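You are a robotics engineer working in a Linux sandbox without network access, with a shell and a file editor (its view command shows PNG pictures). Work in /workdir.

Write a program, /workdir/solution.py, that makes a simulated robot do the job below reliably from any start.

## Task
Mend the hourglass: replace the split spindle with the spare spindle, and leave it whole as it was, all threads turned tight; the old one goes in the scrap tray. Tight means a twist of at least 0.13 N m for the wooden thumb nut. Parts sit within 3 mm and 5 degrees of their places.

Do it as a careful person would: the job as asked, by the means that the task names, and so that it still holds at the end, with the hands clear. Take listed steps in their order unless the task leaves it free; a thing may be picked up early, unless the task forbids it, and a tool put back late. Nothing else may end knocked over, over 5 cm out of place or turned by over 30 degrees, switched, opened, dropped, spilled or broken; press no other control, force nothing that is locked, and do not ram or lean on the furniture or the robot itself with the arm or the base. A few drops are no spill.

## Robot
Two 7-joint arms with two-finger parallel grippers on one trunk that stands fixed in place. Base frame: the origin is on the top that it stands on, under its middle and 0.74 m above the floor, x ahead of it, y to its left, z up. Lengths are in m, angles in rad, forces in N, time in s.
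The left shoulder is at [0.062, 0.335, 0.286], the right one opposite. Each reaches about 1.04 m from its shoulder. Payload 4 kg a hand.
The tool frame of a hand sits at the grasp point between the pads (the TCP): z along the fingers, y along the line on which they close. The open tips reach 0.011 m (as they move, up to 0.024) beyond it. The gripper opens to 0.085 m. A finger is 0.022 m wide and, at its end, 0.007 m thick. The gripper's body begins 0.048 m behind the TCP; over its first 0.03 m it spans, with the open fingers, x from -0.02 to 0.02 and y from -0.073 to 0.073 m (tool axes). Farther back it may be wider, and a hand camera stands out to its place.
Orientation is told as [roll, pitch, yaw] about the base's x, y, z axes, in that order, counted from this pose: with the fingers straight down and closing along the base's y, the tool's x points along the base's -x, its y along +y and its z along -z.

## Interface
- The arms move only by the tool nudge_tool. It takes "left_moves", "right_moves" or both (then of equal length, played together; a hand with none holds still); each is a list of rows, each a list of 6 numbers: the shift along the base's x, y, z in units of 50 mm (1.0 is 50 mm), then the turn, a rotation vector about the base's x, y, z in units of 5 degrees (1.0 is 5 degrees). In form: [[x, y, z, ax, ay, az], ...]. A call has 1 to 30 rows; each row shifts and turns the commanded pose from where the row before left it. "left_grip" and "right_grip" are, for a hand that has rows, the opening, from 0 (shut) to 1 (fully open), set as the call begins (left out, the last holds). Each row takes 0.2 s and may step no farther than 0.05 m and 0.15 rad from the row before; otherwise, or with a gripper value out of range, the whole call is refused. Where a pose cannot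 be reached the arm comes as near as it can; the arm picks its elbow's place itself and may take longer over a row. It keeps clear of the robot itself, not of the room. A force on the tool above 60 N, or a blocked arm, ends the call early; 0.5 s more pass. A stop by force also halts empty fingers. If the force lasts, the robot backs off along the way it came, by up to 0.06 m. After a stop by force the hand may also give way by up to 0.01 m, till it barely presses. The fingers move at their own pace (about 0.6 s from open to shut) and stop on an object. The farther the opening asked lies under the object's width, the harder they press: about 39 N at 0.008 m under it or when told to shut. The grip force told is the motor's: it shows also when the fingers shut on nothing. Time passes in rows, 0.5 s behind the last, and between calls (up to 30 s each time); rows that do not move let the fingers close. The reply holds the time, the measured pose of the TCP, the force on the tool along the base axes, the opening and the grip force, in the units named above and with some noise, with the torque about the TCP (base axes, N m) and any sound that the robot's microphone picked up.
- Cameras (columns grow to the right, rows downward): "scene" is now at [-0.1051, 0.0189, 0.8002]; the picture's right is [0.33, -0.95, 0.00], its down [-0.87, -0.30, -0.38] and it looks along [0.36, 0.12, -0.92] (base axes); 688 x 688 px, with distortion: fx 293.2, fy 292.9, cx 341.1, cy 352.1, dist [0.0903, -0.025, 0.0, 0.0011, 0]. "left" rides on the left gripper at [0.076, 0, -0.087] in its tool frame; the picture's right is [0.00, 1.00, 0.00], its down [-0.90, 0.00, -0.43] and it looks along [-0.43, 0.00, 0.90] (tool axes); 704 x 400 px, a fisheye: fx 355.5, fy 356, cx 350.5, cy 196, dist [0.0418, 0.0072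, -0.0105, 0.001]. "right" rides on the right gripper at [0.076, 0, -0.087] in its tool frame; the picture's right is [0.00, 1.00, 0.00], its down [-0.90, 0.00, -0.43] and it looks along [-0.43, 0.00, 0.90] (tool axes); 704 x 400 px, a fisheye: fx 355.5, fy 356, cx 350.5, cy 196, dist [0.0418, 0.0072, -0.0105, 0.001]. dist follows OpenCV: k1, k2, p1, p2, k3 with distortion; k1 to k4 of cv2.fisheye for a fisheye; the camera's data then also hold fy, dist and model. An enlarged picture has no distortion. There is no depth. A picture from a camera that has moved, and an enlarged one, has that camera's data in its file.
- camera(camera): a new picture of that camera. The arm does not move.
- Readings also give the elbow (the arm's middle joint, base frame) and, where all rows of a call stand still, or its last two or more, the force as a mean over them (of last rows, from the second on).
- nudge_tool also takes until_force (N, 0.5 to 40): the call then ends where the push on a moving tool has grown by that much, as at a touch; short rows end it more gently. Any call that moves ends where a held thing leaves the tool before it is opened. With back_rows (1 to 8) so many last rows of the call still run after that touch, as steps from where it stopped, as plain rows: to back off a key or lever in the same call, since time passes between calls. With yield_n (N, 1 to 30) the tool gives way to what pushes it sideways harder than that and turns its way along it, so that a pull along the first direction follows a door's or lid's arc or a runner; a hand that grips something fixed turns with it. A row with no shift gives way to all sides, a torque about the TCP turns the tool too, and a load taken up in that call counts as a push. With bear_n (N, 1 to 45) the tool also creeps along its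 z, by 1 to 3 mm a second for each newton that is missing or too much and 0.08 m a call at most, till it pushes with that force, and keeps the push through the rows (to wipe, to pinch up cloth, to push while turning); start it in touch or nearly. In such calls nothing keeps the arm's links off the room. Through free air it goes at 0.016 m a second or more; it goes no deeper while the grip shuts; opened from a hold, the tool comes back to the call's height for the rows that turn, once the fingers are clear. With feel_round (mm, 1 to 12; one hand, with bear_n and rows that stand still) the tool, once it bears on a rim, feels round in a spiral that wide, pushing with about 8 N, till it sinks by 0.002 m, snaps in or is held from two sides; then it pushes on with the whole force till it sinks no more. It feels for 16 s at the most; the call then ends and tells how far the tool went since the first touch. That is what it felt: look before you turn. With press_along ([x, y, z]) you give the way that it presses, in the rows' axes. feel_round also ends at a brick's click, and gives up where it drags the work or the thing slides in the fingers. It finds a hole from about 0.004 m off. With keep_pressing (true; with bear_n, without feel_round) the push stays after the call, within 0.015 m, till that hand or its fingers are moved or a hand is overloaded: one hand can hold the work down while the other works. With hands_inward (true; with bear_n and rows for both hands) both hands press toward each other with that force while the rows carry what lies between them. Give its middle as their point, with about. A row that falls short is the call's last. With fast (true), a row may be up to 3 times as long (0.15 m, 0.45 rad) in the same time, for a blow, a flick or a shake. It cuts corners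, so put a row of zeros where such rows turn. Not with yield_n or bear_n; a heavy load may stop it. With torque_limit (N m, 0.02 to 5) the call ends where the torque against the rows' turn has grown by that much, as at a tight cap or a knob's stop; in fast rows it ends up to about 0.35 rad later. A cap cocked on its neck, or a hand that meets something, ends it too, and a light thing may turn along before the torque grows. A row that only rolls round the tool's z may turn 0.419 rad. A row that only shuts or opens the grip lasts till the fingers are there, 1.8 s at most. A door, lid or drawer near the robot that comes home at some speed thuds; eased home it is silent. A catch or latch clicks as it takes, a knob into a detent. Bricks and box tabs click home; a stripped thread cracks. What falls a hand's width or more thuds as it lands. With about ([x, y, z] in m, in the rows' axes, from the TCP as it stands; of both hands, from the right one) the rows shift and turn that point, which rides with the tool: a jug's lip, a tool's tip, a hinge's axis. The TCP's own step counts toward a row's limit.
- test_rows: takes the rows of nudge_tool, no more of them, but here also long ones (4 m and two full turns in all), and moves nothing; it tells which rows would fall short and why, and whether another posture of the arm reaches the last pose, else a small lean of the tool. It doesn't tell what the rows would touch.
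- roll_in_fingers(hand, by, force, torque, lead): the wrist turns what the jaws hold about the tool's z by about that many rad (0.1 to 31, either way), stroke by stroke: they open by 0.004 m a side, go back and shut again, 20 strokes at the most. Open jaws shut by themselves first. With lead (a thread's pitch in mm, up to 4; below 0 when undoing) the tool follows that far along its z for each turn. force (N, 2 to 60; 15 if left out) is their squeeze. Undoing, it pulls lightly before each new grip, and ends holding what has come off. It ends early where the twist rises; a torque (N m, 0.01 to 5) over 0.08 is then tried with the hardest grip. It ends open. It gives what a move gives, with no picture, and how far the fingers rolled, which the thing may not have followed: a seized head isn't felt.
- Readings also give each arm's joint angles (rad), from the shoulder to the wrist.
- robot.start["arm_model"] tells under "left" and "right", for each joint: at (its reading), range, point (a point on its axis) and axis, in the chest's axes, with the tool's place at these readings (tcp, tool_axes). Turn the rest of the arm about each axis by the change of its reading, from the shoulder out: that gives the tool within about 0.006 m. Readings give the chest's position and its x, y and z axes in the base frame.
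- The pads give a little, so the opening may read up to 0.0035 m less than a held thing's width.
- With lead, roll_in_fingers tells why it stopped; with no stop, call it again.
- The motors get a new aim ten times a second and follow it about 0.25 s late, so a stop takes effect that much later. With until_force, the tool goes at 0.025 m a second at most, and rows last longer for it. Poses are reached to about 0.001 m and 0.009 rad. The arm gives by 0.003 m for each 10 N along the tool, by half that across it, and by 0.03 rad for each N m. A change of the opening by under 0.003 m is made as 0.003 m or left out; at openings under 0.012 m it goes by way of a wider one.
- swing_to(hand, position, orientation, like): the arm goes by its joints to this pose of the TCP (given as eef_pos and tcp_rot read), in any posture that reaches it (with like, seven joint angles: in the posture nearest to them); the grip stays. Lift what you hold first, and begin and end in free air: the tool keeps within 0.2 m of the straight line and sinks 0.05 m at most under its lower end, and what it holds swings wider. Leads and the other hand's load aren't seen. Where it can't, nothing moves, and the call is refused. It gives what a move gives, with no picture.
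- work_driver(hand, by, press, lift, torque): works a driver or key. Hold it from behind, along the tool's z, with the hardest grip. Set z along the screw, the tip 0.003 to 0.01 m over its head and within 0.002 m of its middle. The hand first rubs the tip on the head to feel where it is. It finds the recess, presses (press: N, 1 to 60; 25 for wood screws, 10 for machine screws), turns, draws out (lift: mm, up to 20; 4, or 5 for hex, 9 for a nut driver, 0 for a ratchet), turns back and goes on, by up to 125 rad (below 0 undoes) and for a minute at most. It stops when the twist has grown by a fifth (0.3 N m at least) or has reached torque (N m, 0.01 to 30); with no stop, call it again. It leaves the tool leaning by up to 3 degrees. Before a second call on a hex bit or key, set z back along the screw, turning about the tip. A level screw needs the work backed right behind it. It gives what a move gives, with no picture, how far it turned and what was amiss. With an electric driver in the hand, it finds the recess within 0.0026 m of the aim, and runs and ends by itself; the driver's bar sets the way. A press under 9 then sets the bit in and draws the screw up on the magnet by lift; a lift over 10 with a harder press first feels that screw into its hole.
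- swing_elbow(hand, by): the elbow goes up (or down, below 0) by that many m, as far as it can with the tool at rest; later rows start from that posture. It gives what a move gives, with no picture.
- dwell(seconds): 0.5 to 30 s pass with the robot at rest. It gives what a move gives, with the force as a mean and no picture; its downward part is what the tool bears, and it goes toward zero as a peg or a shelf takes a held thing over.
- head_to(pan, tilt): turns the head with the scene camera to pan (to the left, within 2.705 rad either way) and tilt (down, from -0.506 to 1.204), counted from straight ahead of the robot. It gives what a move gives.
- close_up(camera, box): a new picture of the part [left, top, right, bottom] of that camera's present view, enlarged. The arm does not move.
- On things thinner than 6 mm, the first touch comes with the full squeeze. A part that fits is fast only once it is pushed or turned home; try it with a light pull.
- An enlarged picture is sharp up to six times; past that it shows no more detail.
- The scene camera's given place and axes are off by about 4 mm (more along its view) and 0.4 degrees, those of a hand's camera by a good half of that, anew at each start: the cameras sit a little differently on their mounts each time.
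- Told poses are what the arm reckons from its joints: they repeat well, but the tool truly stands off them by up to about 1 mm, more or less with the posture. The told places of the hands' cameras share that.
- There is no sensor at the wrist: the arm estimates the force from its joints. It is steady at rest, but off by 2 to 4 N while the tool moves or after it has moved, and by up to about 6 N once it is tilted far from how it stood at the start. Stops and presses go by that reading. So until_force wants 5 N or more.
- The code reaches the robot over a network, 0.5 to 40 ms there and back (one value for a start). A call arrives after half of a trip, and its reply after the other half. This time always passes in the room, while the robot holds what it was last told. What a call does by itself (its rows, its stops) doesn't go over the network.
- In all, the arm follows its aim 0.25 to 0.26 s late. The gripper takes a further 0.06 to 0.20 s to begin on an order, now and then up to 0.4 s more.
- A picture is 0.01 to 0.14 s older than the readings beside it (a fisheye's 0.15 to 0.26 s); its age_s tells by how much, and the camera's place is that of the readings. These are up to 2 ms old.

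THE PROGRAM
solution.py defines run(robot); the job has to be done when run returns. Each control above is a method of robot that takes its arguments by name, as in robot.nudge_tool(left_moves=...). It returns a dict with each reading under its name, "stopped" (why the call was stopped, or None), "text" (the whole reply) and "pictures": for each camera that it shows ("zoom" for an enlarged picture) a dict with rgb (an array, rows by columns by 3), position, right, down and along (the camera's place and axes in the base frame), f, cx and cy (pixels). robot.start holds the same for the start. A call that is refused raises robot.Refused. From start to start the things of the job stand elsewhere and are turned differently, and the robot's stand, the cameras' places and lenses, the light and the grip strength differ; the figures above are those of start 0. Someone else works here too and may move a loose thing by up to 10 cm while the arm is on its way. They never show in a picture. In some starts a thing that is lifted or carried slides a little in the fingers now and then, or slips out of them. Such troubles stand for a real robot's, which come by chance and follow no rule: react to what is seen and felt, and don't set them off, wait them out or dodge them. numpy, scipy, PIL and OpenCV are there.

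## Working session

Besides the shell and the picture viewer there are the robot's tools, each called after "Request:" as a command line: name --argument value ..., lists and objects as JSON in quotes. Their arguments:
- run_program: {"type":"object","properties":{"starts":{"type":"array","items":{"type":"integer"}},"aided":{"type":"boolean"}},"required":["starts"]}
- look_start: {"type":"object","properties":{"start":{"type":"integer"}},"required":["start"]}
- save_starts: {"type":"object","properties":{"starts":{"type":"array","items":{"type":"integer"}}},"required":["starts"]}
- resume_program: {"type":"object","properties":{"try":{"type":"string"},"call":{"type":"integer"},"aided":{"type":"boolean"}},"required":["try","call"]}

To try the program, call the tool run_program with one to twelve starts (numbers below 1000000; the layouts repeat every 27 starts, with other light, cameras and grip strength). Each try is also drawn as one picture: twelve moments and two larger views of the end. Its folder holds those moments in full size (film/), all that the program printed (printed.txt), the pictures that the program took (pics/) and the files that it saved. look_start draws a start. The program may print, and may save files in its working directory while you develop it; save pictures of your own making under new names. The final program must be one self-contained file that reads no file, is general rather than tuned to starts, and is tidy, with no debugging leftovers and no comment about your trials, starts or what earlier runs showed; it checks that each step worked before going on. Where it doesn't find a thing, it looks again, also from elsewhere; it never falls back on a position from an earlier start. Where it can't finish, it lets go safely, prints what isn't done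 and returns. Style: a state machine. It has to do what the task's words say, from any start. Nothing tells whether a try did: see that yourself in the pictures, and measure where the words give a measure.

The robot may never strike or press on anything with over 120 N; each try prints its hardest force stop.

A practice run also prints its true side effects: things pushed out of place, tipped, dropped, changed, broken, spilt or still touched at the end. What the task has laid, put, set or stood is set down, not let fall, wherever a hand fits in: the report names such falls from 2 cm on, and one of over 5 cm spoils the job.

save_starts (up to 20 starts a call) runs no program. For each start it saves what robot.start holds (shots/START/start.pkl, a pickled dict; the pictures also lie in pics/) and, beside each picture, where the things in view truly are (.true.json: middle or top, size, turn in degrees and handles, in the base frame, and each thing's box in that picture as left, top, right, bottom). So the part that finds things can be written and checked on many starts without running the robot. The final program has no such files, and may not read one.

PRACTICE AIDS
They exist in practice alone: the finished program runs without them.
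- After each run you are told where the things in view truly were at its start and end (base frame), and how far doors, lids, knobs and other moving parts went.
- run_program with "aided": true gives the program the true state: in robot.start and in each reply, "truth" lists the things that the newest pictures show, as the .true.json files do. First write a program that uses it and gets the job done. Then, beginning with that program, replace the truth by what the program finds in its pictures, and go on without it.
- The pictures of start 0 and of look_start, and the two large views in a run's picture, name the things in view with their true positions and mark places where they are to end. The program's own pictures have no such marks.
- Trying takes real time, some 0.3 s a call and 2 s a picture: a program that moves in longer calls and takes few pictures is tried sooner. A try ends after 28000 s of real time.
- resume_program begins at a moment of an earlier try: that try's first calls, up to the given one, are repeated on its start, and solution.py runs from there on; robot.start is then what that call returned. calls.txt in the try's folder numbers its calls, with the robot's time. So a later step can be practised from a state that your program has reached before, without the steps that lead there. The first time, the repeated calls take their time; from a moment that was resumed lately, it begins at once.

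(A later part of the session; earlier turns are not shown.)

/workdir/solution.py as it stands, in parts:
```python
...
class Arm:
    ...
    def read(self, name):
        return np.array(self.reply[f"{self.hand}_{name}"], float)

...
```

```bash
cd /workdir && md5sum solution.py final_v7.py && wc -l solution.py && python3 -c "import ast;ast.parse(open('solution.py').read());print('ok')"
```

```text
ba2ac0f832790f955fd847dc2ed29435  solution.py
ba2ac0f832790f955fd847dc2ed29435  final_v7.py
1956 solution.py
ok
```

```bash
cd /workdir && grep -n "open(\|pickle\|truth\|imwrite\|np.load\|np.save\|import " solution.py; grep -n -i "trial\|start [0-9]\|earlier run\|debug\|TODO" solution.py; sed -n 1,80p solution.py
```

```text
11:import enum
12:import itertools
14:import cv2
15:import numpy as np
16:from scipy.spatial.transform import Rotation
1291:        self.todo = list(STEPS)
1321:        if not self.todo:
1326:        return State.STEADY if nuts and not self.hold else self.todo[0]
1329:        self.todo.pop(0)
1337:        return set({State.UNSCREW: self.nuts_on(), State.SCREW_ON: self.slack}.get(self.todo[0], ()))
1356:        if State.CALIBRATE in self.todo:
1408:        if State.FIT_SPARE in self.todo:
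1570:        plan = plan_hold(self.bench, self.glass, self.home[2], self.nuts_to_turn(), self.todo[0] is State.UNSCREW)
1915:            self.todo[:0] = [State.SCREW_ON] * len(loose) + [State.PUT_BACK]
1932:            elif arm.is_holding() and self.todo[0] is not State.SCRAP:
1941:        print("Not done: " + "; ".join(step.value for step in self.todo) + ".")
"""Mends the hourglass: swaps its split spindle for the spare and screws it together again.

One hand steadies the hourglass by a spindle while the other turns the thumb nuts. Nuts and top wait on bare spots
of the table while the split spindle is laid in the scrap tray and the spare is slipped on its rod. Every thing is
found in the head's pictures and measured with the camera of the hand that is about to take it.

The file goes from pictures (View, find_..., fit_...) over room to move (Bench, plan_...) and one arm's moves (Arm)
to the state machine (Job).
"""

import enum
import itertools

import cv2
import numpy as np
from scipy.spatial.transform import Rotation

TAU = 2 * np.pi
UP = np.array([0.0, 0.0, 1.0])
SIDE = {"left": 1, "right": -1}

# The sizes of the things, and heights over the table (m).
ROD_CIRCLE = 0.047
ROD_TOP = 0.171
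PLATE_RADIUS = 0.0622
PLATE_TOP = 0.162
PLATE_THICKNESS = 0.015
NUT_MIDDLE = 0.173
SPINDLE_TOP = 0.147
SPARE_TOP = 0.128
TRAY_SIZE = (0.17, 0.10, 0.03)
BLOCK_SIZE = (0.09, 0.044, 0.03)
SPINDLE_LENGTH = 0.12
THREAD_PITCH = 0.0008
THREAD_TURNS = 6.2


def wrap(angle, period=TAU):
    return (angle + period / 2) % period - period / 2


def heading(angle):
    return np.array([np.cos(angle), np.sin(angle), 0.0])


def bearing(vector):
    return np.arctan2(vector[1], vector[0])


def at(place, z):
    return np.array([place[0], place[1], z])


def turn(vector):
    return Rotation.from_rotvec(vector).as_matrix()


def rod_places(pose, z):
    """The three rods of an hourglass whose pose is (x, y, bearing of the first rod)."""
    return [at(pose, z) + ROD_CIRCLE * heading(pose[2] + k * TAU / 3) for k in range(3)]


# ---------------------------------------------------------------- pictures

WHITE = 248                 # an overexposed pixel


class View:
    """An enlarged, undistorted picture with its camera. mount corrects the camera's told place."""

    def __init__(self, picture, mount=np.zeros(6)):
        self.rgb = cv2.GaussianBlur(picture["rgb"].astype(np.float32), (0, 0), 1.0)
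        self.told_place = np.array(picture["position"], float)
        self.told_axes = Rotation.from_matrix(
            np.array([picture["right"], picture["down"], picture["along"]], float).T).as_matrix()
        self.focal = picture["f"]
        self.centre = np.array([picture["cx"], picture["cy"]])
        self.correct(mount)

    def correct(self, mount):
```

```bash
cd /workdir && ls -d runs/027* && for d in runs/027*; do echo "== $d"; cut -c1-170 $d/printed.txt | uniq -c | tail -8; done
```

```text
runs/027_start217
runs/027_start218
runs/027_start220
runs/027_start221
runs/027_start223
runs/027_start224
runs/027_start226
runs/027_start227
runs/027_start228
runs/027_start238
runs/027_start240
runs/027_start241
== runs/027_start217
      1 Could not take the top off: the right arm was stopped (stopped in row 7 (right hand): the held thing left the tool; the commanded pose is now the measured one).
     10 Could not put the top back: the top is not where it was.
      1 Not done: put the top back; set a nut on its rod; set a nut on its rod; set a nut on its rod; screw a nut tight; screw a nut tight; screw a nut tight; stand the hourglass
== runs/027_start218
      1 The hourglass is mended.
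== runs/027_start220
      1 Could not put the top back: the top is not where it was.
      1 The hourglass is mended.
== runs/027_start221
      1 The hourglass is mended.
== runs/027_start223
      1 The hourglass is mended.
== runs/027_start224
      1 Could not set a nut on its rod: the right arm finds no way.
      1 The hourglass is mended.
== runs/027_start226
      1 The hourglass is mended.
== runs/027_start227
      1 Could not put the top back: the part does not go on.
      1 Could not put the top back: the top is not where it was.
      1 The hourglass is mended.
== runs/027_start228
      1 Could not put the top back: the top is not where it was.
      1 Could not screw a nut tight: the right fingers do not hold the part.
      1 The hourglass is mended.
== runs/027_start238
      1 The hourglass is mended.
== runs/027_start240
      1 The hourglass is mended.
== runs/027_start241
      1 The hourglass is mended.
```

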